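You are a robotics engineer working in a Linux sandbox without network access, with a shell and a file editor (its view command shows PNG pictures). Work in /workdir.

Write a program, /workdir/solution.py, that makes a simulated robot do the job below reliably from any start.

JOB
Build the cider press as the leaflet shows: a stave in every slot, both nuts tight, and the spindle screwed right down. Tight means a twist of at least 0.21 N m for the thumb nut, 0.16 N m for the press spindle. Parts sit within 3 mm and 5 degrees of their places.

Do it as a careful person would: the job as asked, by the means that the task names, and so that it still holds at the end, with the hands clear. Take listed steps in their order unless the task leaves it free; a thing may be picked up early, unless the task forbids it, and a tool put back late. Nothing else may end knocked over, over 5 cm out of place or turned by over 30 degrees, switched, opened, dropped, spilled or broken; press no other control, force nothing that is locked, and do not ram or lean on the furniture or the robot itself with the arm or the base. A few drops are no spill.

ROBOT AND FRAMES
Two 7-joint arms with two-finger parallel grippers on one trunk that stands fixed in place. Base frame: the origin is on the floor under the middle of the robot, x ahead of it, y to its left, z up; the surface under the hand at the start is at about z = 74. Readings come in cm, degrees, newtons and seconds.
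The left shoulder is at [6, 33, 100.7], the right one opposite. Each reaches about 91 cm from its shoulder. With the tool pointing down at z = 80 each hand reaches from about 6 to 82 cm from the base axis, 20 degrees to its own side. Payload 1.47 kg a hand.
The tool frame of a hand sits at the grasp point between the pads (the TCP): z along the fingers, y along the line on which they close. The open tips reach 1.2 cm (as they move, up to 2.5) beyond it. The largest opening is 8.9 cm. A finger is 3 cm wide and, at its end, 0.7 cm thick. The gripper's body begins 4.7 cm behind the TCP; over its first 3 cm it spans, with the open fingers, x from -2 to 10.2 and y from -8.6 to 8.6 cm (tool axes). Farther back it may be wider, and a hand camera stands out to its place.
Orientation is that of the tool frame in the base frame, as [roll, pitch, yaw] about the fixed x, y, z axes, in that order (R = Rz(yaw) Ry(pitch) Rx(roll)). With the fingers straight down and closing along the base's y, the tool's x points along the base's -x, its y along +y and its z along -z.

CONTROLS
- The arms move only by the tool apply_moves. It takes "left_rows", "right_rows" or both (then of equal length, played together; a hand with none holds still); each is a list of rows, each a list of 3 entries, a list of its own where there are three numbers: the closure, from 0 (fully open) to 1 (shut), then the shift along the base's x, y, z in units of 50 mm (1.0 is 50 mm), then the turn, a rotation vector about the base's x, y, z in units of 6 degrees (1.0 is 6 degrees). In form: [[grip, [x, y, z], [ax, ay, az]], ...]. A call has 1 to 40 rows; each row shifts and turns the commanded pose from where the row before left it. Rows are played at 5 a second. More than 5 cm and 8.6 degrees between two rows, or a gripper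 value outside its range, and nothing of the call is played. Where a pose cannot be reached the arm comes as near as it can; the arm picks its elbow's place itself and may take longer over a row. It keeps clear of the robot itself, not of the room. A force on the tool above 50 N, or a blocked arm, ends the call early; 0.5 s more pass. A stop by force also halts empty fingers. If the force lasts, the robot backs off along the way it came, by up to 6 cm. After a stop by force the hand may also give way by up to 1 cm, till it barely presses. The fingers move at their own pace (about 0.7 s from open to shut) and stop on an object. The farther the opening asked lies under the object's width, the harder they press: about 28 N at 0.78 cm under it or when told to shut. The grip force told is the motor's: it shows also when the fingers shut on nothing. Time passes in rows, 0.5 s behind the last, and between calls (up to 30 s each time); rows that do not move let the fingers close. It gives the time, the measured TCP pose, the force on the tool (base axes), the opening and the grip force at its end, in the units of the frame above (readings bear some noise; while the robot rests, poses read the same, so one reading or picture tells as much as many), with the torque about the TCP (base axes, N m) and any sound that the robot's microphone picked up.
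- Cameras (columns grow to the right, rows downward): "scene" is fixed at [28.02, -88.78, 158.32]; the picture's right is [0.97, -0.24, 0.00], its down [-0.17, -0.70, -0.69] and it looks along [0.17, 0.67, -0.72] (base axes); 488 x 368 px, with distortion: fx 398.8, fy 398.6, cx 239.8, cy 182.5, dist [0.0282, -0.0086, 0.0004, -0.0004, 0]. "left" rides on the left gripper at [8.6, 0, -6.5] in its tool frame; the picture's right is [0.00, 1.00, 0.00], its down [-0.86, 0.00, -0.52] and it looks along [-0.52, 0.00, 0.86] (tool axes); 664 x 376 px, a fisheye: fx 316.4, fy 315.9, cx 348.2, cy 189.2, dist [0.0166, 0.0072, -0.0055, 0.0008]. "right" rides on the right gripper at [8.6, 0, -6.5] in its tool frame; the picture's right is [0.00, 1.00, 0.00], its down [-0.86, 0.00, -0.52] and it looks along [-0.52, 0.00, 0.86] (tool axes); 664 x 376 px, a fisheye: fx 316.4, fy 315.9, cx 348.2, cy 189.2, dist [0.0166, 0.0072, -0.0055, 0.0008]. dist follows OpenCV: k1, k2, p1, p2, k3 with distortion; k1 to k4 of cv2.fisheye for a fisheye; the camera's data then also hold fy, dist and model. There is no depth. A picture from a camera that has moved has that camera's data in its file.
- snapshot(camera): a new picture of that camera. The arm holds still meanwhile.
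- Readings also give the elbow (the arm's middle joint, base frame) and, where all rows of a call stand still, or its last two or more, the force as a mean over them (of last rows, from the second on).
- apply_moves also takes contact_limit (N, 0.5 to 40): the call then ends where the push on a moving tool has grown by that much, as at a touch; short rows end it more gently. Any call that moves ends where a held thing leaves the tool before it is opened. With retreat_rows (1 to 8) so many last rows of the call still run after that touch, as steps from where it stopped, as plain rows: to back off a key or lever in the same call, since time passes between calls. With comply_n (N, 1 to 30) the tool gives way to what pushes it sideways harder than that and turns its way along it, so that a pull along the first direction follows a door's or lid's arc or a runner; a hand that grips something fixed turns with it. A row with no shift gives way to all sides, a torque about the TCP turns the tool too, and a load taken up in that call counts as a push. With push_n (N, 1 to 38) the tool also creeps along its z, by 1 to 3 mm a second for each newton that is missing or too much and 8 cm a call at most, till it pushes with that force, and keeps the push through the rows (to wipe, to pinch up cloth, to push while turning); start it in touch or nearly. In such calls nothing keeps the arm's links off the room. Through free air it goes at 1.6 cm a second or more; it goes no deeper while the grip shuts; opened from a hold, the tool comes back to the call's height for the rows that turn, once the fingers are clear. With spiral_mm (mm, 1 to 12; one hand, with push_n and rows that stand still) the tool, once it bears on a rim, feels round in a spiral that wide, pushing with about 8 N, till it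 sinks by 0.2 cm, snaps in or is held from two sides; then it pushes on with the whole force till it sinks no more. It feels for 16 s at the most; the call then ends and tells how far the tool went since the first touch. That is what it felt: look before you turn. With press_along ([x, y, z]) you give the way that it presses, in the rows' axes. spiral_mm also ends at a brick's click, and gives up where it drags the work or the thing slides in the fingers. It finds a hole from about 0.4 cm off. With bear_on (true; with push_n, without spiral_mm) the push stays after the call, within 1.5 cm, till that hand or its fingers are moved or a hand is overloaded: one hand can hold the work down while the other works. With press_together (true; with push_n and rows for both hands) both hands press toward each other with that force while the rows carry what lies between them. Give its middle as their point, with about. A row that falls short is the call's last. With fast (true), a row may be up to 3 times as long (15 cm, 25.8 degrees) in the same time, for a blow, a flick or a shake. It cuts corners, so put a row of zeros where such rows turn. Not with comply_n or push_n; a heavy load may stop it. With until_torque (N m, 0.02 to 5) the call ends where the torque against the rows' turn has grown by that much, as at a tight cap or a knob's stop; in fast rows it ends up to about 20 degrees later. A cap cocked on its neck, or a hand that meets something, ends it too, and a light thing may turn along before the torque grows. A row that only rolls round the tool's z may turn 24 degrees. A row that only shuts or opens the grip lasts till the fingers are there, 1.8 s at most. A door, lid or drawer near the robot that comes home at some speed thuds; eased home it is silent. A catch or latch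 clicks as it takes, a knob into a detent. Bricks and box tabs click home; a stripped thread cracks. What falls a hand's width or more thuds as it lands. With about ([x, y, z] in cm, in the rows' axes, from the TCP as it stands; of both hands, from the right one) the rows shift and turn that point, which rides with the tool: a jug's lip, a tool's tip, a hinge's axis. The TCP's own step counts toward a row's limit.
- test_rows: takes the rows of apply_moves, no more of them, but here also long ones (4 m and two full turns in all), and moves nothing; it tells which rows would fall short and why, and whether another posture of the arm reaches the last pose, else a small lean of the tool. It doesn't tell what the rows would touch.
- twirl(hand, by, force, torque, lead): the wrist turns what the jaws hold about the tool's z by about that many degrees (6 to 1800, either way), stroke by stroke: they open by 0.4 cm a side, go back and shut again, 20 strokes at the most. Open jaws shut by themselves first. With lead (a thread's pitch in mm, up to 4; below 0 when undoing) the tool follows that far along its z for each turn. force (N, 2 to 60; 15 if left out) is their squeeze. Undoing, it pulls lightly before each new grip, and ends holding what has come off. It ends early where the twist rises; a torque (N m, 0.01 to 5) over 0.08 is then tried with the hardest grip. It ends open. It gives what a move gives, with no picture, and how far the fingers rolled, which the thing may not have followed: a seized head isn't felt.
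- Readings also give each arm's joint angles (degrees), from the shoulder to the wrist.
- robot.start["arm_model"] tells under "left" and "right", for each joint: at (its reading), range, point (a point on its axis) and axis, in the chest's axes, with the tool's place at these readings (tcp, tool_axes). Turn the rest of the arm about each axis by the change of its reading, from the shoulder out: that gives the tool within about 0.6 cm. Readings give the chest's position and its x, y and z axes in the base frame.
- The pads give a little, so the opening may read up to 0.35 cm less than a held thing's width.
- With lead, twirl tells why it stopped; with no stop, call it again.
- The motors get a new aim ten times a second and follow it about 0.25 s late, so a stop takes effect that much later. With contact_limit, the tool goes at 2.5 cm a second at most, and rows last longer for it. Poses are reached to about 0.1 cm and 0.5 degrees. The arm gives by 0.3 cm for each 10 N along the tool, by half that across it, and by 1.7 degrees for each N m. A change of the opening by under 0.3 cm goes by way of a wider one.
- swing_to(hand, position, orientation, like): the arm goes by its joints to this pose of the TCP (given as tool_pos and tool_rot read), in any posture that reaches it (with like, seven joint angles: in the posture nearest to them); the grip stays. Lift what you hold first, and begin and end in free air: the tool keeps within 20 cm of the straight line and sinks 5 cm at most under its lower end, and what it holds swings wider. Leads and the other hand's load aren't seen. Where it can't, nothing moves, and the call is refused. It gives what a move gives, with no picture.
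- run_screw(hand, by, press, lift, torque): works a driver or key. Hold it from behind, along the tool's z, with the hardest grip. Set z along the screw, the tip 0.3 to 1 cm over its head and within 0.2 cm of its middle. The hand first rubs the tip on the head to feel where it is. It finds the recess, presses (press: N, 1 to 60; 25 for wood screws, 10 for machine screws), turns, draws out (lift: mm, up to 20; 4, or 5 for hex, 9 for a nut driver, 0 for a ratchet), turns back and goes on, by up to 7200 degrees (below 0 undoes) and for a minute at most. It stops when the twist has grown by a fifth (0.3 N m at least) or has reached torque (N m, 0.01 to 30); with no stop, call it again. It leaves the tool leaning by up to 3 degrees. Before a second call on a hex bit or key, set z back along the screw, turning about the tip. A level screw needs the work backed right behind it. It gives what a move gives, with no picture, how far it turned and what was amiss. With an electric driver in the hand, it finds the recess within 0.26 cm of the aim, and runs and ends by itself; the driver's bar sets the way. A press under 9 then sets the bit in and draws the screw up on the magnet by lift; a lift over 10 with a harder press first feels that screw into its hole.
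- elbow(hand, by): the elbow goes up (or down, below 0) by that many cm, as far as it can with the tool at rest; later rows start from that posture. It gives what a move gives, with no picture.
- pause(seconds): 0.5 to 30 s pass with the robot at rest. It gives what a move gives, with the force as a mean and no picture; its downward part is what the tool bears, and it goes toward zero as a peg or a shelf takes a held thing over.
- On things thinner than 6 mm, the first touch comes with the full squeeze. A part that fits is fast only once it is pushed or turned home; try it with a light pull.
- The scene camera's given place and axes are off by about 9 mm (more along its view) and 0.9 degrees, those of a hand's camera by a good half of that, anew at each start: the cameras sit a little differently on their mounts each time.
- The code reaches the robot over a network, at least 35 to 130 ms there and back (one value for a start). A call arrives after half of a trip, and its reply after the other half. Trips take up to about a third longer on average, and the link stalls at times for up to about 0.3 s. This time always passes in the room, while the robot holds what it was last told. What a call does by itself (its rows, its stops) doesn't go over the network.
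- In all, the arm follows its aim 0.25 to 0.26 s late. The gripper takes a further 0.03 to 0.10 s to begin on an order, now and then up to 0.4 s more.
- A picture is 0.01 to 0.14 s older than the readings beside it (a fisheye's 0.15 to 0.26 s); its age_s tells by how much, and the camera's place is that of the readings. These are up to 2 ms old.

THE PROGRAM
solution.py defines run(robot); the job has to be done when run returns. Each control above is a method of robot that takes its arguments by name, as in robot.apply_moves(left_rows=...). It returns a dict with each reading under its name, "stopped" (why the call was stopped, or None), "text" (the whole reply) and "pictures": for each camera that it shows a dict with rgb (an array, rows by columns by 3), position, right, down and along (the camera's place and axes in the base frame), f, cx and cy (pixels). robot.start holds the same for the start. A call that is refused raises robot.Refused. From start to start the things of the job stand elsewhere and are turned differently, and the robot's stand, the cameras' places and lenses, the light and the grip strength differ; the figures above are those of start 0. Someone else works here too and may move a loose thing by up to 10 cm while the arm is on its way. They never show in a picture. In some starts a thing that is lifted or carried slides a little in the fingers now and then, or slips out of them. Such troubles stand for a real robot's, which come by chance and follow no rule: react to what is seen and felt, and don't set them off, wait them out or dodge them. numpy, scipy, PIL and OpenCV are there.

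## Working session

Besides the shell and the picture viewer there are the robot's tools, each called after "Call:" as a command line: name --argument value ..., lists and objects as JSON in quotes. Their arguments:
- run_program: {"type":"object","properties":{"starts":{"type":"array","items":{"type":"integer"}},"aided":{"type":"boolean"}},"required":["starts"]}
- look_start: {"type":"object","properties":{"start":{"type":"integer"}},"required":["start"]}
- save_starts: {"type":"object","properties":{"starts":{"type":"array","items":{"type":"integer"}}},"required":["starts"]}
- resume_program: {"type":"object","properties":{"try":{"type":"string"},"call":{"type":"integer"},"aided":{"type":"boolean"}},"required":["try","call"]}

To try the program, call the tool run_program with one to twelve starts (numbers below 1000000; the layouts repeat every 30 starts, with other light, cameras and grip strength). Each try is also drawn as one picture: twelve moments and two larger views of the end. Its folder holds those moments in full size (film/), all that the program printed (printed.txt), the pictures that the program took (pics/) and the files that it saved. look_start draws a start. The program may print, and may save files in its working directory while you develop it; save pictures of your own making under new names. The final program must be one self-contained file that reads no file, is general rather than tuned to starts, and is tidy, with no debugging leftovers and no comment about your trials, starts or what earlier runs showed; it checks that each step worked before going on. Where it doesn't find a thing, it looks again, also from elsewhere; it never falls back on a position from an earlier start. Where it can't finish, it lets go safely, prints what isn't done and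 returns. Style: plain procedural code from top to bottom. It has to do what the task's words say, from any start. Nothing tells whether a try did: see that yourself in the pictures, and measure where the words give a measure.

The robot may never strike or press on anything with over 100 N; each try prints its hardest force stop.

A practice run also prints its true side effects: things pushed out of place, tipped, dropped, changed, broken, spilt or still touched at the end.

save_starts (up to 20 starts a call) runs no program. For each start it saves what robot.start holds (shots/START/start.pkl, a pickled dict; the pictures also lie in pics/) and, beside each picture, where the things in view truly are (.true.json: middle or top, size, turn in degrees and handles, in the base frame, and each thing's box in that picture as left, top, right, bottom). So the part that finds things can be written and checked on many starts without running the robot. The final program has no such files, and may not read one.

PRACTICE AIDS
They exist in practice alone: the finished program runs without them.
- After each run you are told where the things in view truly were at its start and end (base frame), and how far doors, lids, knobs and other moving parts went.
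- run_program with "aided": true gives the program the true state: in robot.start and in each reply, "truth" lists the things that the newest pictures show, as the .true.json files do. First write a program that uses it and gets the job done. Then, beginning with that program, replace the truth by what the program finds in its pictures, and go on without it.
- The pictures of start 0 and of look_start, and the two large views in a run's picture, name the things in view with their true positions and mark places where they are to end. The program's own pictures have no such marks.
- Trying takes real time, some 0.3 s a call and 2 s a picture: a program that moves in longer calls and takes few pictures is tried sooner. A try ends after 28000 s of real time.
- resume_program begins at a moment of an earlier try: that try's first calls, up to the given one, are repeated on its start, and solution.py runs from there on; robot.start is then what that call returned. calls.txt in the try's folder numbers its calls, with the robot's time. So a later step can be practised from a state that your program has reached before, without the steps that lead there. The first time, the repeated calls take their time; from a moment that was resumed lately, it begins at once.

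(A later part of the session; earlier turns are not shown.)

```bash
cd /workdir && cat src/50_plan.py; cat dev/drop3.py
```

```text
# ---------------------------------------------------------------- choosing grips

# width: between the pads; band: the heights on the part that they may hold; spots: where, in its plan;
# step: the turn from one equal grip to the next; lead: how far it slides into its place.
PARTS = {
    'plate': dict(width=1.59, band=(3.3, 6.1), spots=[(0, 0)], step=15, lead=0.),
    'spacer': dict(width=4.8, band=(.8, 3.), spots=[(0, 0)], step=15, lead=4.7),
    'thrust block': dict(width=3.75, band=(.8, 2.7), spots=[(0, 0)], step=15, lead=1.7),
    'stave': dict(width=1., band=(7.6, 9.6), spots=[(0, 0)], step=180, lead=1.8),
    'hoop': dict(width=1.81, band=(.6, 2.05), spots=[(0, 6.3), (0, -6.3)], step=30, lead=1.05),
    'beam': dict(width=3.6, band=(.6, 2.2), spots=[(0, 0), (3.5, 0)], step=180, lead=3.6),
    'nut': dict(width=2.9, band=(.35, 1.6), spots=[(0, 0)], step=15, lead=.6),
    'spindle': dict(width=4.86, band=(6., 7.7), spots=[(0, 0)], step=60, lead=3.4),
}
# For a part that has tipped over: the width, the grip's turns about the part's z, y and z again, places on the
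# part's axis, and the band of heights over such a place.
TIPPED_GRIPS = {
    'plate': [(1.43, (0, 90, 90), (.715,), (2.6, 5.2))],
    'spacer': [(4.8, (0, 90, 0), (1.4, 1.8), (-1.28, 1.5)), (3.02, (0, 90, 90), (1.51,), (-1.28, 1.5))],
    'thrust block': [(3.75, (0, 90, 0), (1.4, 1.8), (-1.28, 1.5)), (3.2, (0, 90, 90), (1.6,), (-1.1, 1.5)),
                     (3.75, (0, 180, 0), (2.7,), (.5, 2.7))],
    'stave': [(2.36, (90, 90, 0), (8.1, 6.5, 4.8), (-.33, .48)), (1., (0, 90, 0), (8.1, 6.5, 4.8), (-.6, 1.18))],
    'beam': [(2.6, (90, 90, 90), (1.3,), (-1., 1.6)), (3.6, (0, 180, 0), (2.2,), (.3, 2.2))],
    'nut': [(2.9, (0, 90, 0), (1.2, 1.45), (-1.15, 1.5)), (1.6, (0, 90, 90), (.8,), (-1., 1.5)),
            (2.9, (0, 180, 0), (1.6,), (.2, 1.85))],
    'spindle': [(5.38, (30, 90, 0), (6.4,), (-1.28, 1.5)), (2.54, (30, 90, 0), (4.7, 4.2), (-.9, 1.2)),
                (2.54, (0, 90, 0), (4.7, 4.2), (-.9, 1.2)), (4.86, (0, 180, 0), (7.7,), (.2, 1.4))],
}
REVERSIBLE = 'stave', 'spacer'
PITCHES = 0, -10, 10, -20, 20, -28, 28, -36, 36, -45, -57
HOVER = 7.
WIDE_GAP = 1.6
NARROW_GAP = .8


def grip_pose(width, band, pitch):
    """The tool's pose over the origin, with the lowest corner of the pads at the foot of the band."""
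    (low, high), side, angle = band, 1 if pitch > 0 else -1, np.radians(abs(pitch))
    aside = min(1.5 * np.cos(angle), (high - low) / 3 / max(np.tan(angle), 1e-6))
    return shift(-side * aside, 0, low) @ pointing_down(0, pitch) @ shift(-1.5 * side, 0, -fingertip(width))


def top_grips(kind):
    """Grips from above on an upright part: the width, the tool's pose in the part's frame, and a cost."""
    width, band = PARTS[kind]['width'], PARTS[kind]['band']
    return [(width, shift(*spot) @ grip_pose(width, band, pitch), abs(spot[0]) + .3 * bool(pitch) - .01 * pitch)
            for spot in PARTS[kind]['spots'] for pitch in PITCHES]


@functools.lru_cache(None)
def all_grips(kind):
    """Those too for a part that has tipped over, less any in which the hand would meet the part."""
    grips = [(width, turn(z=yaw) @ shift(z=place) @ turn(y=side) @ turn(z=spin) @ grip_pose(width, band, pitch),
              .3 * rank) for width, (yaw, tip, spin), places, band in TIPPED_GRIPS.get(kind, [])
             for rank, place in enumerate(places) for side in {tip, 360 - tip} for pitch in PITCHES]
    part = [dict(model=SHAPES[kind], pose=np.eye(4))]
    return top_grips(kind) + [grip for grip in grips
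                              if not occupied(apply(grip[1], np.concatenate(hand_points(grip[0] + .3))), part).any()]


def alike(kind, pose, flips=False):
    """The poses that are the same as this one for such a part."""
    poses = [pose @ turn(z=yaw) for yaw in range(0, 360, PARTS[kind]['step'])]
    return poses + [pose @ upside_down(SHAPES[kind]) for pose in poses if flips and kind in REVERSIBLE]


def surroundings(ignored):
    """Maps to check a hand against: each with whether it is for the fingers, and the cost of reaching into it."""
    return [(height_map(margin, ignored if fingers else []), fingers, cost) for margin, fingers, cost in (
        (.05, True, np.inf), (.5, False, np.inf), (.5, True, 1.), (1.1, False, 1.5), (2., False, .5))]


def pose_cost(hand, tool, widths, maps, lift):
    """How awkward a pose is that the tool comes down to from lift above; infinite if it cannot be taken."""
    lean = np.degrees(np.arccos(np.clip(-tool[2, 2], -1, 1)))
    if lean > 65 or abs(tool[2, 1]) > .35:
        return np.inf
    reach = min(spare_reach(hand, tool), spare_reach(hand, shift(z=lift) @ tool))
    roll = abs(wrist_roll(hand, tool) - 180)
    if reach < -.3 or roll > 160 - max(lean - 25, 0) or lift_needed(maps[-1][0], tool, forearm_points(hand, tool)) > 0:
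        return np.inf
    cost = max(3 - reach, 0) ** 2 / 3 + (roll / 170) ** 4 + (lean / 31) ** 2 + 20 * tool[2, 1] ** 2
    for heights, fingers, penalty in maps:
        if cost < np.inf and lift_needed(heights, tool, hand_points(*widths)[not fingers]) > 0:
            cost += penalty
    return cost


def best_pose(hand, poses, grip, gap, maps, lift):
    """Which of a part's poses suits the hand best with this grip, after its cost."""
    width, tool, _ = grip
    costs = [pose_cost(hand, pose @ tool, (width, width + gap), maps, lift) for pose in poses]
    return min(costs), poses[np.argmin(costs)]


def suits(hand, poses, grip, maps):
    """Whether the hand can take this grip with ease in one of a part's poses."""
    width, tool, _ = grip
    return any(pose_cost(hand, pose @ tool, (width, width + WIDE_GAP), maps, HOVER) < 6 for pose in poses)


def plan(parts, grips, goals, lead, gap=WIDE_GAP, skew=shift()):
    """The best choice of part, hand and grip to bring one of the parts to one of the goals; None if there is none.

    With a skew, a pose in the part's frame, the fingers come down askew and turn the part as they shut.
    """
    kind, starts = parts[0]['kind'], []
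    for part in parts:
        maps, poses = surroundings([part]), alike(kind, part['pose'] @ skew, flips=True)
        for hand, (number, grip) in itertools.product(HANDS, enumerate(grips)):
            cost, start = best_pose(hand, poses, grip, gap, maps, HOVER)
            cost += grip[2] + .4 * (hand not in state['out']) + .02 * np.linalg.norm((start - goals[0])[:3, 3])
            cost += 3 * sum(np.abs(start @ grip[1] - failed)[:3, :3].max() < .1 for failed in part.get('failed', []))
            starts.append((cost, hand, number, part, start))
    staves = [thing for thing in state['things'] if thing['kind'] == 'stave' and kind == 'hoop']
    maps, ends, least, best = surroundings(parts + staves), {}, np.inf, None
    for cost, hand, number, part, start in sorted(starts, key=lambda start: start[0]):
        if cost < least:
            if (hand, number) not in ends:
                ends[hand, number] = best_pose(hand, goals, grips[number], NARROW_GAP, maps,
                                               11. if kind == 'stave' else lead + 2)
            if cost + ends[hand, number][0] < least:
                least = cost + ends[hand, number][0]
                best = dict(part=part, hand=hand, width=grips[number][0], tool=grips[number][1], gap=gap, lead=lead,
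                            turned=inv(part['pose']) @ start, goal=ends[hand, number][1])
                best['cost'] = least  # DEV
    return best


def with_room(part, poses, margin):
    """Those of the poses in which the part would be margin away from everything else."""
    heights, points = height_map(margin, [part]), points_of(part)
    return [pose for pose in poses if lift_needed(heights, pose, points) < .5]


def room_map(part):
    """How far each place of the table is from everything but the part."""
    return cv2.distanceTransform((height_map(0., [part]) <= TABLE).astype(np.uint8), cv2.DIST_L2, 5) / 10


def free_places(part):
    """For each hand, the three roomiest places of the table in its reach, near the part and the press."""
    room, between = room_map(part), (part['pose'] + state['base']['pose'])[:3, 3] / 2
    places = sorted(plane(np.arange(20, 90, 2), np.arange(-50, 51, 2), TABLE).reshape(-1, 3),
                    key=lambda place: .1 * np.linalg.norm(place - between) - min(room[map_cells(place)], 11))
    chosen = []
    for (hand, count), place in itertools.product(zip(HANDS, (3, 6)), places):
        if (len(chosen) < count and on_table(place, 5.) and 35 < np.hypot(*(place - shoulder(hand))[:2]) < 68
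                and all(np.linalg.norm(place - other) > 8 for other in chosen)):
            chosen.append(place)
    return chosen


def handy(part, poses, aims):
    """Those of the poses from which a hand could well bring the part to one of the aims."""
    kind, maps = part['kind'], surroundings([part])
    ways = [(hand, grip) for hand in HANDS for grip in all_grips(kind) if suits(hand, aims, grip, maps)]
    return [pose for pose in poses
            if any(suits(hand, alike(kind, pose, flips=True), grip, maps) for hand, grip in ways)]


def free_poses(part):
    """Lists of poses for the part at free places: upright, half-way up if it is overturned, and tilted as it is.

    Tilted poses from which an earlier list can be reached come first. The spindle is not stood on its tip, and the
    plate is tilted only so that it sinks flat when it is let go.
    """
    kind, model, tilts = part['kind'], part['model'], [part['pose']]
    if part['pose'][2, 2] < .2 and kind not in REVERSIBLE:
        tilts.insert(0, turn(y=90))
    places = [shift(*place) @ turn(z=yaw) for place in free_places(part) for yaw in range(0, 360, 20)]
    if kind == 'spindle':
        aims = alike(kind, state['base']['pose'] @ shift(z=SPINDLE_START))
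    else:
        aims = with_room(part, places, 2.)
        yield aims
    if kind == 'plate':
        yield [aim @ shift(-5.1) @ turn(y=-70) @ shift(5.1) for aim in aims]
        return
    anywhere = []
    for tilt in tilts:
        tilt = shift(*-apply(tilt, model['middle'])[:2], -apply(tilt, model['edges'][:, 0])[:, 2].min()) @ tilt
        poses = with_room(part, [place @ tilt for place in places[::2]], 3.)
        good = [pose for place in handy(part, poses, aims) for pose in alike(kind, place, flips=True)]
        yield good
        aims = aims + good
        anywhere.append([pose for place in poses for pose in alike(kind, place, flips=True)])
    yield from anywhere


def on_edge(plate):
    """The turn about its raised rim that sets an overturned plate on edge, in its own frame."""
    up = plate['pose'][2, :3]
    raised = unit(up * [1, 1, 0])
    pivot = plate['model']['middle'] + 3.2 * raised
    return shift(*pivot) @ turn(*np.degrees(np.arcsin(up[2])) * np.cross(raised, UP)) @ shift(*-pivot)


def plan_stopover(part):
    """A way to set a part that lies awkwardly down at a free place, from where it can be taken as usual."""
    kind, grips = part['kind'], all_grips(part['kind'])
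    tries = [(grips, WIDE_GAP, shift()), (grips, NARROW_GAP, shift())]
    if kind == 'plate' and abs(part['pose'][2, 2]) < .85:
        tries.append((grips[len(top_grips(kind)):], 4.8, on_edge(part)))
    for angle in 25, -25, 40, -40:
        if kind == 'stave':
            tries.append((grips, 2., turn(z=angle)))
        swept = [part['pose'] @ turn(z=yaw) for yaw in np.linspace(0, angle, 8)]
        if kind == 'beam' and len(with_room(part, swept, 1.)) == len(swept):
            tries.append((grips, FULL_OPEN - PARTS[kind]['width'], turn(z=angle)))
    for goals in filter(None, free_poses(part)):
        for some_grips, gap, skew in tries:
            choice = plan([part], some_grips, goals, 0., gap, skew)
            if choice:
                return choice
    return None


def plan_drag(part):
    """For a part that is hemmed in: a hand, a pose of its shut fingers on the part, and the roomiest way out."""
    points, middle, maps = apply(part['pose'], points_of(part)), middle_of(part), surroundings([part])
    heights, room = height_map(0., [part]), room_map(part)
    top = shift(*middle[:2], apply(part['pose'], cloud(part['model']['widest'], 1.))[:, 2].max())
    tools = [top @ turn(z=yaw) @ grip_pose(0, (0, .1), pitch) for yaw in range(0, 360, 15) for pitch in PITCHES]
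    starts = [(pose_cost(hand, tool, (0,), maps, HOVER), hand, tool) for hand in HANDS for tool in tools]
    starts = sorted([start for start in starts if start[0] < np.inf], key=lambda start: start[0])
    ways = [length * turn(z=yaw)[:3, 0] for length in (4, 8) for yaw in range(0, 360, 15)]
    offset = middle - state['base']['pose'][:3, 3]
    for way in sorted(ways, key=lambda way: .2 * np.linalg.norm(offset + way) - room[map_cells(points + way)].min()):
        steps = [shift(*way * share) for share in np.linspace(1, .2, 7)]
        if on_table(middle + way, 4.) and all(lift_needed(heights, step, points) < .5 for step in steps):
            for _, hand, tool in starts:
                if all(pose_cost(hand, step @ tool, (0,), maps, HOVER) < np.inf for step in steps):
                    return part, hand, tool, way
    return None


def choose(parts, goal):
    """The next carry towards the goal, or None. Parts that have gone astray come first: they may lie in the way."""
    kind = parts[0]['kind']
    grips = all_grips(kind) if kind == 'spindle' else top_grips(kind)
    for group in filter(None, ([part for part in parts if part['status'] == 'astray'], parts)):
        direct = group, grips, alike(kind, goal), PARTS[kind]['lead']
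        choice = plan(*direct) or plan(*direct, NARROW_GAP) or next(filter(None, map(plan_stopover, group)), None)
        if choice:
            return choice
    others = [thing for thing in state['things'] if thing['status'] == 'astray' and thing['kind'] != kind]
    return next(filter(None, map(plan_stopover, others)), None)
_travel, _install, _locate = travel, install, locate
_log = []
def travel(hand, target):
    part = state['held'].get(hand)
    if part and not part.get('dropped'):
        part['dropped'] = True
        if _rng.random() < CHANCE.get(part['kind'], CHANCE['*']):
            dev_drop(hand, route(hand, target), _rng.uniform(*SPAN), 2.7)
            set_fingers(hand, 0)
    _travel(hand, target)
def install(kind, goal, thread=None):
    if kind in SKIP: return dict(pose=goal)
    try:
        return _install(kind, goal, thread if SCREW else None)
    except Trouble as e:
        dev_note('GAVE UP', e); print('GAVE UP', e)
        for t in state['things']:
            if t['status'] in ('missing', 'astray'): t['status'] = 'installed'
        return dict(pose=goal)
_run = run
def run(robot):
    global _rng
    _rng = np.random.default_rng(int(abs(sum(robot.start['left_joint angles']) * 10 + sum(robot.start['right_force']) * 1000)))
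    _run(robot)
def dev_side_view(): pass
SKIP = (); SCREW = True; SPAN = (.05, .9)
```

```bash
cd /workdir && grep -v "picture\|candidate\|evidence\|joints\|deck\|park" runs/039_start427/log.txt | tail -n +12 | cut -c1-200 | head -70; ls runs/039_start427
```

```text
[35 61s] find nut
[71 133s] mounts [array([0.61, 0.24, 1.4 , 0.69, 0.1 , 0.11]), array([-0.46, -0.5 , -0.12, -0.24, -0.12, -0.29])]
[71 133s] things [('base', array([48.5 ,  4.99, -0.01]), 0.82), ('leaflet', array([69.11,  4.28, -0.3 ]), 0.61), ('rack', array([ 35.79,  28.8 , -65.16]), 0.8), ('rack', array([ 39.37, -11.13, -90.22]
[71 133s] PLAN plate right 2.0 1.59 1.6 lead 0.0 leans [0, 0] [  48.5     4.99   78.8    -0.     -0.   -135.01]
[79 153s] sight plate 0.09 [ 51.07 -47.37  74.     0.     0.    -0.5 ]
[82 158s] sight plate 0.02 [ 51.08 -47.37  74.     0.     0.    -0.5 ]
[82 158s] grip error [-0.03  0.06  0.08 -0.   -0.2   0.2 ]
[83 160s] gripped 1.63 27.4 [0.4, 0.4, 0.9]
[85 169s] DEV DROP at [  48.45    4.96   85.9  -166.18  -68.83   -0.08] 30 35
[90 175s] stopped 
[90 175s]    ease 0 [-0.03 -0.1   0.55] [0.   0.14 0.01]
[91 176s] stopped 
[91 176s] slide 1.25 [-0.1, 0.6, 0.5] [-0.02, 0.0, 0.01]
[94 180s] check plate 0.49 [ 0.17  0.05  0.    0.    0.   -0.  ]
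[111 205s] hunt scores [0.61 0.6  0.6  0.6  0.6 ]
[111 205s] locate plate 0.84 [48.2   4.6  79.53] tilt 0.2
[111 205s] PLAN plate right 1.0 1.59 1.6 lead 0.0 leans [0, 0] [  48.5     4.99   78.8    -0.     -0.   -135.01]
[116 223s] grip error [-0.06  0.01 -0.06 -0.01  0.08 -0.02]
[117 224s] gripped 1.59 28.0 [0.0, -0.1, 0.2]
[123 231s]    ease 0 [-0.04 -0.01 -0.01] [ 0.2  -0.06  0.11]
[124 233s] stopped 
[124 233s] slide 0.03 [0.3, -0.7, 1.2] [0.04, -0.03, -0.02]
[127 236s] check plate 0.89 [-0.08 -0.02  0.    0.    0.   -0.  ]
[127 236s] PLAN spacer right 1.2 4.8 1.6 lead 4.7 leans [10, 10] [  48.53    5.03   80.23   -0.     -0.   -135.01]
[132 246s] sight spacer 0.03 [ 45.26 -33.91  74.     0.     0.    -0.5 ]
[135 252s] sight spacer 0.02 [ 45.24 -33.92  74.     0.     0.    -0.5 ]
[135 252s] grip error [ 0.1   0.1  -0.05  0.1  -0.1  -0.  ]
[136 253s] gripped 4.45 28.0 [0.1, 0.0, 0.6]
[138 257s] MISHAP the spacer has slipped out of the fingers
[156 282s] hunt scores [0.69 0.69 0.69 0.68 0.68]
[156 282s] locate spacer 0.92 [ 50.26 -21.76  75.53] tilt 1.4
[156 282s] PLAN spacer right 1.1 4.8 1.6 lead 4.7 leans [1, 0] [  48.53    5.03   80.23   -0.     -0.   -135.01]
[161 300s] grip error [ 0.12 -0.08  0.11 -0.06 -0.03  0.06]
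[162 301s] gripped 4.77 28.1 [1.3, 0.6, 0.0]
[168 312s]    ease 0 [-0.02  0.01  0.04] [0.19 0.09 0.01]
[170 322s] stopped 
[170 322s] slide 0.01 [0.9, 0.5, -0.8] [0.05, 0.03, 0.0]
[173 325s] check spacer 0.79 [-0.03  0.02  0.    0.    0.   -0.  ]
[173 325s] PLAN thrust block right 0.9 3.75 1.6 lead 1.7 leans [10, 10] [  48.53    5.03   83.25   -0.     -0.   -135.01]
[178 332s] sight thrust block 0.13 [28.64 -6.76 74.    0.    0.   -0.5 ]
[181 338s] sight thrust block 0.01 [28.63 -6.77 74.    0.    0.   -0.5 ]
[181 338s] grip error [ 0.13  0.01 -0.08 -0.12 -0.2  -0.1 ]
[182 339s] gripped 3.82 28.3 [0.4, 0.6, -0.2]
[184 344s] DEV DROP at [ 48.72   5.29  89.55 162.05  67.65 -13.49] 10 15
[185 346s] MISHAP the thrust block has slipped out of the fingers
[203 371s] hunt scores [0.65 0.65 0.65 0.65 0.65]
[203 371s] locate thrust block 0.9 [37.75 -0.8  75.9 ] tilt 179.6
[219 396s] hunt scores [0.68 0.67 0.67 0.67 0.67]
[219 396s] locate thrust block 0.91 [37.76 -0.78 75.86] tilt 179.5
[219 396s] PLAN thrust block right 6.7 3.75 1.6 lead 0.0 leans [37, 54] [ 43.77 -31.28  75.86 -76.58 -64.26 -76.58]
[224 414s] grip error [-0.    0.05 -0.11 -0.16  0.07  0.06]
[225 415s] gripped 3.78 28.2 [-0.8, -0.9, -0.3]
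[225 415s] DRAW OUT thrust block [-0.88 -0.47  0.  ] False
[233 432s]    ease 0 [0.05 0.   0.08] [-0.07 -0.23 -0.12]
[234 435s] stopped 
[234 435s] slide 0.07 [0.3, 0.4, -1.9] [-0.01, -0.01, 0.01]
[237 438s] check thrust block 0.36 [-0.01  0.06  0.   -0.   -0.    0.  ]
[258 472s] hunt scores [0.52 0.51 0.5  0.48 0.42]
[258 472s] locate thrust block 0.82 [ 44.04 -30.08  75.88] tilt 89.6
[258 472s] PLAN thrust block right 5.7 3.75 1.6 lead 0.0 leans [28, 62] [  48.  -44.   74.   -0.   -0. -140.]
[267 496s] grip error [ 0.02 -0.02 -0.06  0.07 -0.09 -0.07]
[268 497s] gripped 3.75 27.5 [0.3, 0.6, 0.8]
[274 509s]    ease 0 [-0.01  0.01  0.08] [-0.02  0.1  -0.01]
[275 511s] stopped 
[275 511s] slide 0.03 [-0.2, -0.3, -0.9] [0.01, -0.02, -0.03]
[278 515s] check thrust block 0.98 [0.04 0.05 0.   0.   0.   0.  ]
[278 515s] PLAN thrust block right 1.0 3.75 1.6 lead 1.7 leans [0, 0] [  48.53    5.03   83.25   -0.     -0.   -135.01]
[283 522s] sight thrust block 0.02 [  48.02  -44.07   74.     -0.     -0.   -140.  ]
[286 527s] sight thrust block 0.01 [  48.01  -44.07   74.     -0.     -0.   -140.  ]
[286 527s] grip error [ 0.02  0.07 -0.02 -0.1  -0.   -0.  ]
calls.txt
film
film.png
log.txt
pics
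printed.txt
solution.py
v001.pkl
v002.pkl
v003.pkl
v004.pkl
v005.pkl
v006.pkl
v007.pkl
v008.pkl
v009.pkl
v010.pkl
v011.pkl
v012.pkl
v013.pkl
v014.pkl
v015.pkl
v016.pkl
v017.pkl
v018.pkl
v019.pkl
v020.pkl
v021.pkl
v022.pkl
v023.pkl
v024.pkl
v025.pkl
v026.pkl
v027.pkl
v028.pkl
v029.pkl
v030.pkl
v031.pkl
v032.pkl
v033.pkl
v034.pkl
v035.pkl
v036.pkl
v037.pkl
v038.pkl
v039.pkl
v040.pkl
v041.pkl
v042.pkl
v043.pkl
v044.pkl
v045.pkl
v046.pkl
v047.pkl
v048.pkl
v049.pkl
v050.pkl
v051.pkl
v052.pkl
v053.pkl
v054.pkl
v055.pkl
v056.pkl
v057.pkl
v058.pkl
v059.pkl
v060.pkl
v061.pkl
v062.pkl
v063.pkl
v064.pkl
v065.pkl
v066.pkl
v067.pkl
v068.pkl
v069.pkl
v070.pkl
v071.pkl
v072.pkl
v073.pkl
v074.pkl
v075.pkl
v076.pkl
v077.pkl
v078.pkl
v079.pkl
v080.pkl
v081.pkl
v082.pkl
v083.pkl
v084.pkl
v085.pkl
v086.pkl
v087.pkl
v088.pkl
v089.pkl
v090.pkl
v091.pkl
v092.pkl
v093.pkl
v094.pkl
v095.pkl
v096.pkl
v097.pkl
v098.pkl
v099.pkl
v100.pkl
v101.pkl
v102.pkl
v103.pkl
v104.pkl
v105.pkl
v106.pkl
v107.pkl
v108.pkl
v109.pkl
v110.pkl
v111.pkl
v112.pkl
v113.pkl
v114.pkl
v115.pkl
v116.pkl
v117.pkl
v118.pkl
v119.pkl
v120.pkl
v121.pkl
v122.pkl
world.pkl
```

```bash
cd /workdir && for s in 423 429 430 428; do echo "== $s"; grep -v "picture\|candidate\|evidence\|joints\|deck\|park" runs/039_start$s/log.txt | grep -B9 "GAVE UP" | cut -c1-200; done; cat src/10_head.py | head -110
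```

```text
== 423
[478 846s] review hoop 2.5 0.53
[478 846s] review nut 1.9 0.91
[478 846s] PLAN nut left 0.5 2.9 1.6 lead 0.6 leans [4, 0] [ 48.48   0.41  92.     0.     0.   135.04]
[483 861s] grip error [-0.09  0.04  0.05  0.03  0.   -0.13]
[484 862s] gripped 3.01 28.4 [-0.4, 0.3, -0.4]
[489 871s]    ease 0 [0.04 0.02 0.01] [ 0.14 -0.14 -0.14]
[490 874s] stopped 
[490 874s] slide -0.1 [-1.1, -0.3, 0.4] [-0.03, 0.04, -0.03]
[493 877s] check nut 0.79 [-0.03  0.03  0.    0.    0.   -0.  ]
[493 877s] GAVE UP no hand can bring the nut to its place
--
[614 1080s] locate spindle 0.76 [ 75.56 -27.07  76.52] tilt 75.3
[633 1114s] hunt scores [0.25 0.25 0.24 0.24 0.24]
[633 1114s] locate spindle 0.52 [ 75.52 -27.08  76.53] tilt 72.6
[663 1162s] hunt scores [0.12 0.11 0.11 0.11 0.11]
[663 1162s] locate spindle 0.77 [ 75.53 -27.01  76.56] tilt 74.1
[682 1197s] hunt scores [0.33 0.31 0.3  0.28 0.28]
[682 1197s] locate spindle 0.53 [ 75.49 -27.11  76.69] tilt 69.3
[699 1221s] hunt scores [0.25 0.25 0.25 0.25 0.25]
[699 1221s] locate spindle 0.49 [ 75.46 -27.1   76.59] tilt 72.0
[699 1221s] GAVE UP the spindle is nowhere to be seen
== 429
[403 751s] sight nut 0.01 [57.7  42.29 74.    0.    0.   -0.5 ]
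[403 751s] grip error [ 0.08 -0.02  0.04  0.2  -0.    0.1 ]
[404 752s] gripped 3.0 27.9 [0.4, -0.7, -0.2]
[406 760s] DEV DROP at [  48.54  -10.51   96.77 -166.18   68.83    0.08] 27 31
[407 762s] MISHAP the nut has slipped out of the fingers
[428 798s] hunt scores [0.25 0.25 0.24 0.24 0.24]
[428 798s] locate nut 0.71 [51.53 -6.84 79.19] tilt 140.0
[445 823s] hunt scores [0.29 0.28 0.28 0.28 0.27]
[445 823s] locate nut 0.74 [51.54 -6.85 79.22] tilt 142.0
[445 823s] GAVE UP no hand can bring the nut to its place
== 430
[397 738s] sight nut 0.02 [66.48 51.91 74.    0.    0.   -0.5 ]
[400 743s] sight nut 0.09 [66.55 51.96 74.    0.    0.   -0.5 ]
[400 743s] grip error [ 0.01  0.01  0.03  0.12 -0.1  -0.1 ]
[401 745s] gripped 2.96 28.0 [0.0, 0.5, 0.6]
[403 750s] DEV DROP at [ 75.67  21.6   80.45 178.07 -13.4   14.79] 11 16
[404 751s] MISHAP the nut has slipped out of the fingers
[422 780s] hunt scores [0.51 0.51 0.51 0.51 0.51]
[422 780s] locate nut 0.88 [78.77 27.52 75.01] tilt 4.0
[422 780s] review hoop 2.6 0.87
[422 780s] GAVE UP no hand can bring the nut to its place
== 428
[390 718s] gripped 4.84 27.8 [-0.6, 0.6, 2.3]
[392 725s] DEV DROP at [ 66.18 -14.54 101.38 176.31  -6.21  30.92] 21 26
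[393 727s] MISHAP the spindle has slipped out of the fingers
[411 755s] hunt scores [0.15 0.15 0.15 0.15 0.15]
[411 755s] locate spindle 0.16 [ 66.92 -14.48  99.71] tilt 1.1
[428 785s] hunt scores [0.17 0.17 0.16 0.16 0.16]
[428 785s] locate spindle 0.65 [ 68.29 -17.03  80.56] tilt 24.1
[445 808s] hunt scores [0.13 0.12 0.12 0.12 0.12]
[445 808s] locate spindle 0.68 [ 68.3  -16.99  80.55] tilt 23.4
[445 808s] GAVE UP no hand can bring the spindle to its place
"""Builds the cider press of the leaflet with two arms and their hand cameras.

Lengths are in cm and angles in degrees. A pose is a 4 x 4 matrix in the base frame. A part's own frame
has its origin in the middle of its underside, with z along its upright axis.
"""
import contextlib
import functools
import itertools

import cv2
import numpy as np
from scipy import ndimage
from scipy.spatial.transform import Rotation

HANDS = {'left': 1, 'right': -1}
UP = np.array([0., 0., 1.])
TABLE = 74.
FULL_OPEN = 8.9
TRAVEL_MARGIN = 1.3

state = {}


class Trouble(Exception):
    """The work cannot go on; the text says what was seen or felt."""


class Mishap(Trouble):
    """A step did not work, but may be tried again."""


# ---------------------------------------------------------------- poses

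def shift(x=0., y=0., z=0.):
    pose = np.eye(4)
    pose[:3, 3] = x, y, z
    return pose


def turn(x=0., y=0., z=0.):
    """The pose of a rotation vector."""
    pose = np.eye(4)
    pose[:3, :3] = Rotation.from_rotvec([x, y, z], degrees=True).as_matrix()
    return pose


def nudge(six):
    return shift(*six[:3]) @ turn(*six[3:6])


def inv(pose):
    return np.linalg.inv(pose)


def apply(pose, points):
    return np.asarray(points) @ pose[:3, :3].T + pose[:3, 3]


def rotvec(pose):
    return Rotation.from_matrix(pose[:3, :3]).as_rotvec(degrees=True)


def six_of(pose):
    return np.r_[pose[:3, 3], rotvec(pose)]


def angle_of(pose):
    return np.linalg.norm(rotvec(pose))


def unit(vectors):
    return vectors / np.maximum(np.linalg.norm(vectors, axis=-1, keepdims=True), 1e-9)


def heading(vector):
    return np.degrees(np.arctan2(vector[1], vector[0]))


def pointing_down(yaw, pitch=0.):
    """A tool orientation. At yaw 0 the camera is on the robot's side; a negative pitch raises it."""
    return turn(z=yaw) @ turn(y=-pitch) @ np.diag([-1., 1., -1., 1.])


def lean_and_yaw(tool):
    """Splits a tool orientation into a lean from the vertical (a rotation vector) and a yaw."""
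    axis = np.cross(-UP, tool[:3, 2])
    lean = unit(axis) * np.degrees(np.arctan2(np.linalg.norm(axis), -tool[2, 2]))
    return lean, heading((turn(*-lean) @ tool)[:, 1]) - 90


def shoulder(hand):
    return np.array([6., 33. * HANDS[hand], 100.7])


def wrist_roll(hand, tool):
    """The tool's yaw from the arm's direction, 0 to 360: about the last joint's angle plus 180."""
    return HANDS[hand] * (lean_and_yaw(tool)[1] - heading(tool[:3, 3] - shoulder(hand))) % 360


def spare_reach(hand, tool):
    """How far the pose lies inside the arm's reach; negative if it is too far out or too close."""
    wrist = tool[:3, 3] - 24.7 * tool[:3, 2] - shoulder(hand)
    along = wrist @ tool[:3, 2]
    span = np.hypot(np.sqrt(max(wrist @ wrist - along ** 2, 0.)) - 7.6, along)
    return min(64.2 - span, span - 23.)
```

```bash
cd /workdir && grep -v "picture\|candidate\|evidence\|joints\|deck\|park" runs/039_start427/log.txt | tail -n +82 | cut -c1-200 | head -50; grep -n "def views_round" -A32 src/*.py | cut -d- -f3- | head -60; grep -n "IN_PRESS" src/20_shapes.py
```

```text
[287 529s] gripped 3.76 27.2 [-0.4, -0.1, 0.2]
[289 536s] MISHAP the thrust block has slipped out of the fingers
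[307 561s] hunt scores [0.65 0.65 0.65 0.65 0.65]
[307 561s] locate thrust block 0.92 [ 56.38 -11.62  75.33] tilt 1.5
[323 585s] hunt scores [0.75 0.74 0.73 0.73 0.73]
[323 585s] locate thrust block 0.94 [ 56.42 -11.63  75.3 ] tilt 0.2
[323 585s] PLAN thrust block right 0.4 3.75 1.6 lead 1.7 leans [0, 0] [  48.53    5.03   83.25   -0.     -0.   -135.01]
[332 610s] grip error [ 0.01 -0.03 -0.05 -0.15 -0.08 -0.26]
[333 611s] gripped 3.77 28.2 [0.4, 0.1, 0.6]
[338 619s]    ease 0 [-0.05  0.    0.03] [-0.06 -0.09  0.11]
[339 624s] stopped 
[339 624s] slide -0.05 [0.2, -0.7, -2.6] [-0.01, 0.02, 0.04]
[342 628s] check thrust block 0.92 [-0.07  0.04  0.    0.    0.   -0.  ]
[342 628s] PLAN beam left 1.2 3.6 1.6 lead 3.6 leans [0, 0] [48.5   4.99 89.    0.    0.   89.99]
[350 644s] sight beam 0.04 [ 47.64  43.8   74.     0.     0.   -12.13]
[353 650s] sight beam 0.14 [ 47.5   43.83  74.     0.     0.   -12.15]
[353 650s] grip error [-0.06  0.03  0.11  0.1  -0.2   0.03]
[354 651s] gripped 3.6 27.6 [-0.4, 0.5, -0.1]
[361 664s]    ease 0 [0.1  0.06 0.01] [ 0.3  -0.2  -0.09]
[362 668s] stopped 
[362 668s] slide 2.61 [-0.1, -0.8, -2.3] [0.0, -0.02, 0.01]
[363 675s] pushed 0.0 [-0.5, -0.4, -1.8] stopped in row 5 (left hand): it sank and bears again, or is held from two sides; the commanded pose is now the measured one
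[364 676s] stopped 
[364 676s] slide -0.03 [-0.4, -0.8, -0.4] [0.22, 0.02, 0.0]
[367 680s] check beam 0.93 [-0.04 -0.03  0.    0.    0.   -0.11]
[367 680s] PLAN nut left 0.9 2.9 1.6 lead 0.6 leans [0, 0] [ 48.51  15.39  92.     0.     0.   164.99]
[372 689s] sight nut 0.03 [33.94 53.58 74.    0.    0.   -0.5 ]
[375 695s] sight nut 0.12 [33.83 53.53 74.    0.    0.   -0.5 ]
[375 695s] grip error [ 0.08  0.08  0.1   0.   -0.1  -0.1 ]
[376 696s] gripped 2.81 27.5 [0.0, 0.0, 0.1]
[383 708s]    ease 0 [-0.09 -0.01 -0.02] [ 0.12  0.07 -0.29]
[384 711s] stopped 
[384 711s] slide 0.45 [-0.5, 1.3, 0.0] [0.01, 0.03, 0.01]
[385 723s] pushed -0.11 [-0.1, 0.1, 0.6] stopped in row 5 (left hand): it sank and bears again, or is held from two sides; the commanded pose is now the measured one
[386 724s] stopped 
[386 724s] slide -0.11 [-0.3, 0.7, 0.0] [-0.01, -0.02, -0.02]
[389 728s] check nut 0.85 [-0.05 -0.    0.    0.    0.    0.  ]
[389 728s] PLAN nut left 1.3 2.9 1.6 lead 0.6 leans [0, 0] [ 48.5   -5.41  92.     0.     0.   134.99]
[394 736s] sight nut 0.07 [70.28 53.04 74.    0.    0.   -0.5 ]
[397 742s] sight nut 0.05 [70.23 53.03 74.    0.    0.   -0.5 ]
[397 742s] grip error [ 0.05  0.03  0.14 -0.1  -0.1   0.1 ]
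[398 743s] gripped 2.96 27.8 [-0.2, 0.4, -0.5]
[400 751s] DEV DROP at [  52.3     4.82   95.89 -171.8    53.18   -0.24] 24 29
[401 753s] MISHAP the nut has slipped out of the fingers
[419 778s] hunt scores [0.23 0.23 0.23 0.23 0.23]
[419 778s] locate nut 0.4 [51.7  5.4 79.8] tilt 104.6
[436 802s] hunt scores [0.22 0.22 0.21 0.21 0.21]
[436 802s] locate nut 0.17 [52.34  4.81 94.25] tilt 0.3
[456 837s] hunt scores [0.02 0.02 0.02 0.02 0.02]
[456 837s] locate nut 0.0 [52.34  4.81 93.98] tilt 0.2
src/40_survey.py:93:def views_round(hand, centre, nearest):
    """Pictures of a point from all round, from nearest cm away or as little more as there is room."""
    use(hand)
    set_fingers(hand, 0)
    heights, points = height_map(2.), np.concatenate(hand_points(0))
    outward, rolls = heading(centre - shoulder(hand)), (50, 115, 180, 245, 310)
    views = []
    for roll in rolls[::-1] if wrist_roll(hand, tool_pose(hand)) > 180 else rolls:
        yaw = outward + HANDS[hand] * roll
        for lean, distance, pitch in itertools.product((0, 20, 40), nearest + np.arange(0, 13, 4), (0, -15, 15, -30)):
            tool = turn(*lean * turn(z=outward)[:3, :3] @ [0, -1, 0]) @ pointing_down(yaw, pitch)
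            tool = shift(*(centre - apply(tool @ CAMERA_MOUNT, [0, -.15 * distance, distance]))) @ tool
            if spare_reach(hand, tool) > 1 and lift_needed(heights, tool, points) < 0:
                with contextlib.suppress(Mishap):
                    travel(hand, tool)
                    views.append(look(hand))
                break
    return views


def landmarks():
    return [thing for thing in state['things'] if thing['kind'] not in ('arm base', 'leaflet')]


def survey():
    """Finds everything on the table and calibrates both hand cameras on it."""
    missing = list(INVENTORY)
    for turn_number in range(3):
        views = overview(turn_number)
        state['table tone'] = {hand: table_tone([view for view in views if view['hand'] == hand]) for hand in HANDS}
        state['base'] = state['base'] or find_base(views)
        if state['base']:
            for kind in list(missing):
193:IN_PRESS = dict(SHAPES, stave=upper_part(SHAPES['stave'], 8.6), spindle=upper_part(SHAPES['spindle'], 6.4))
```

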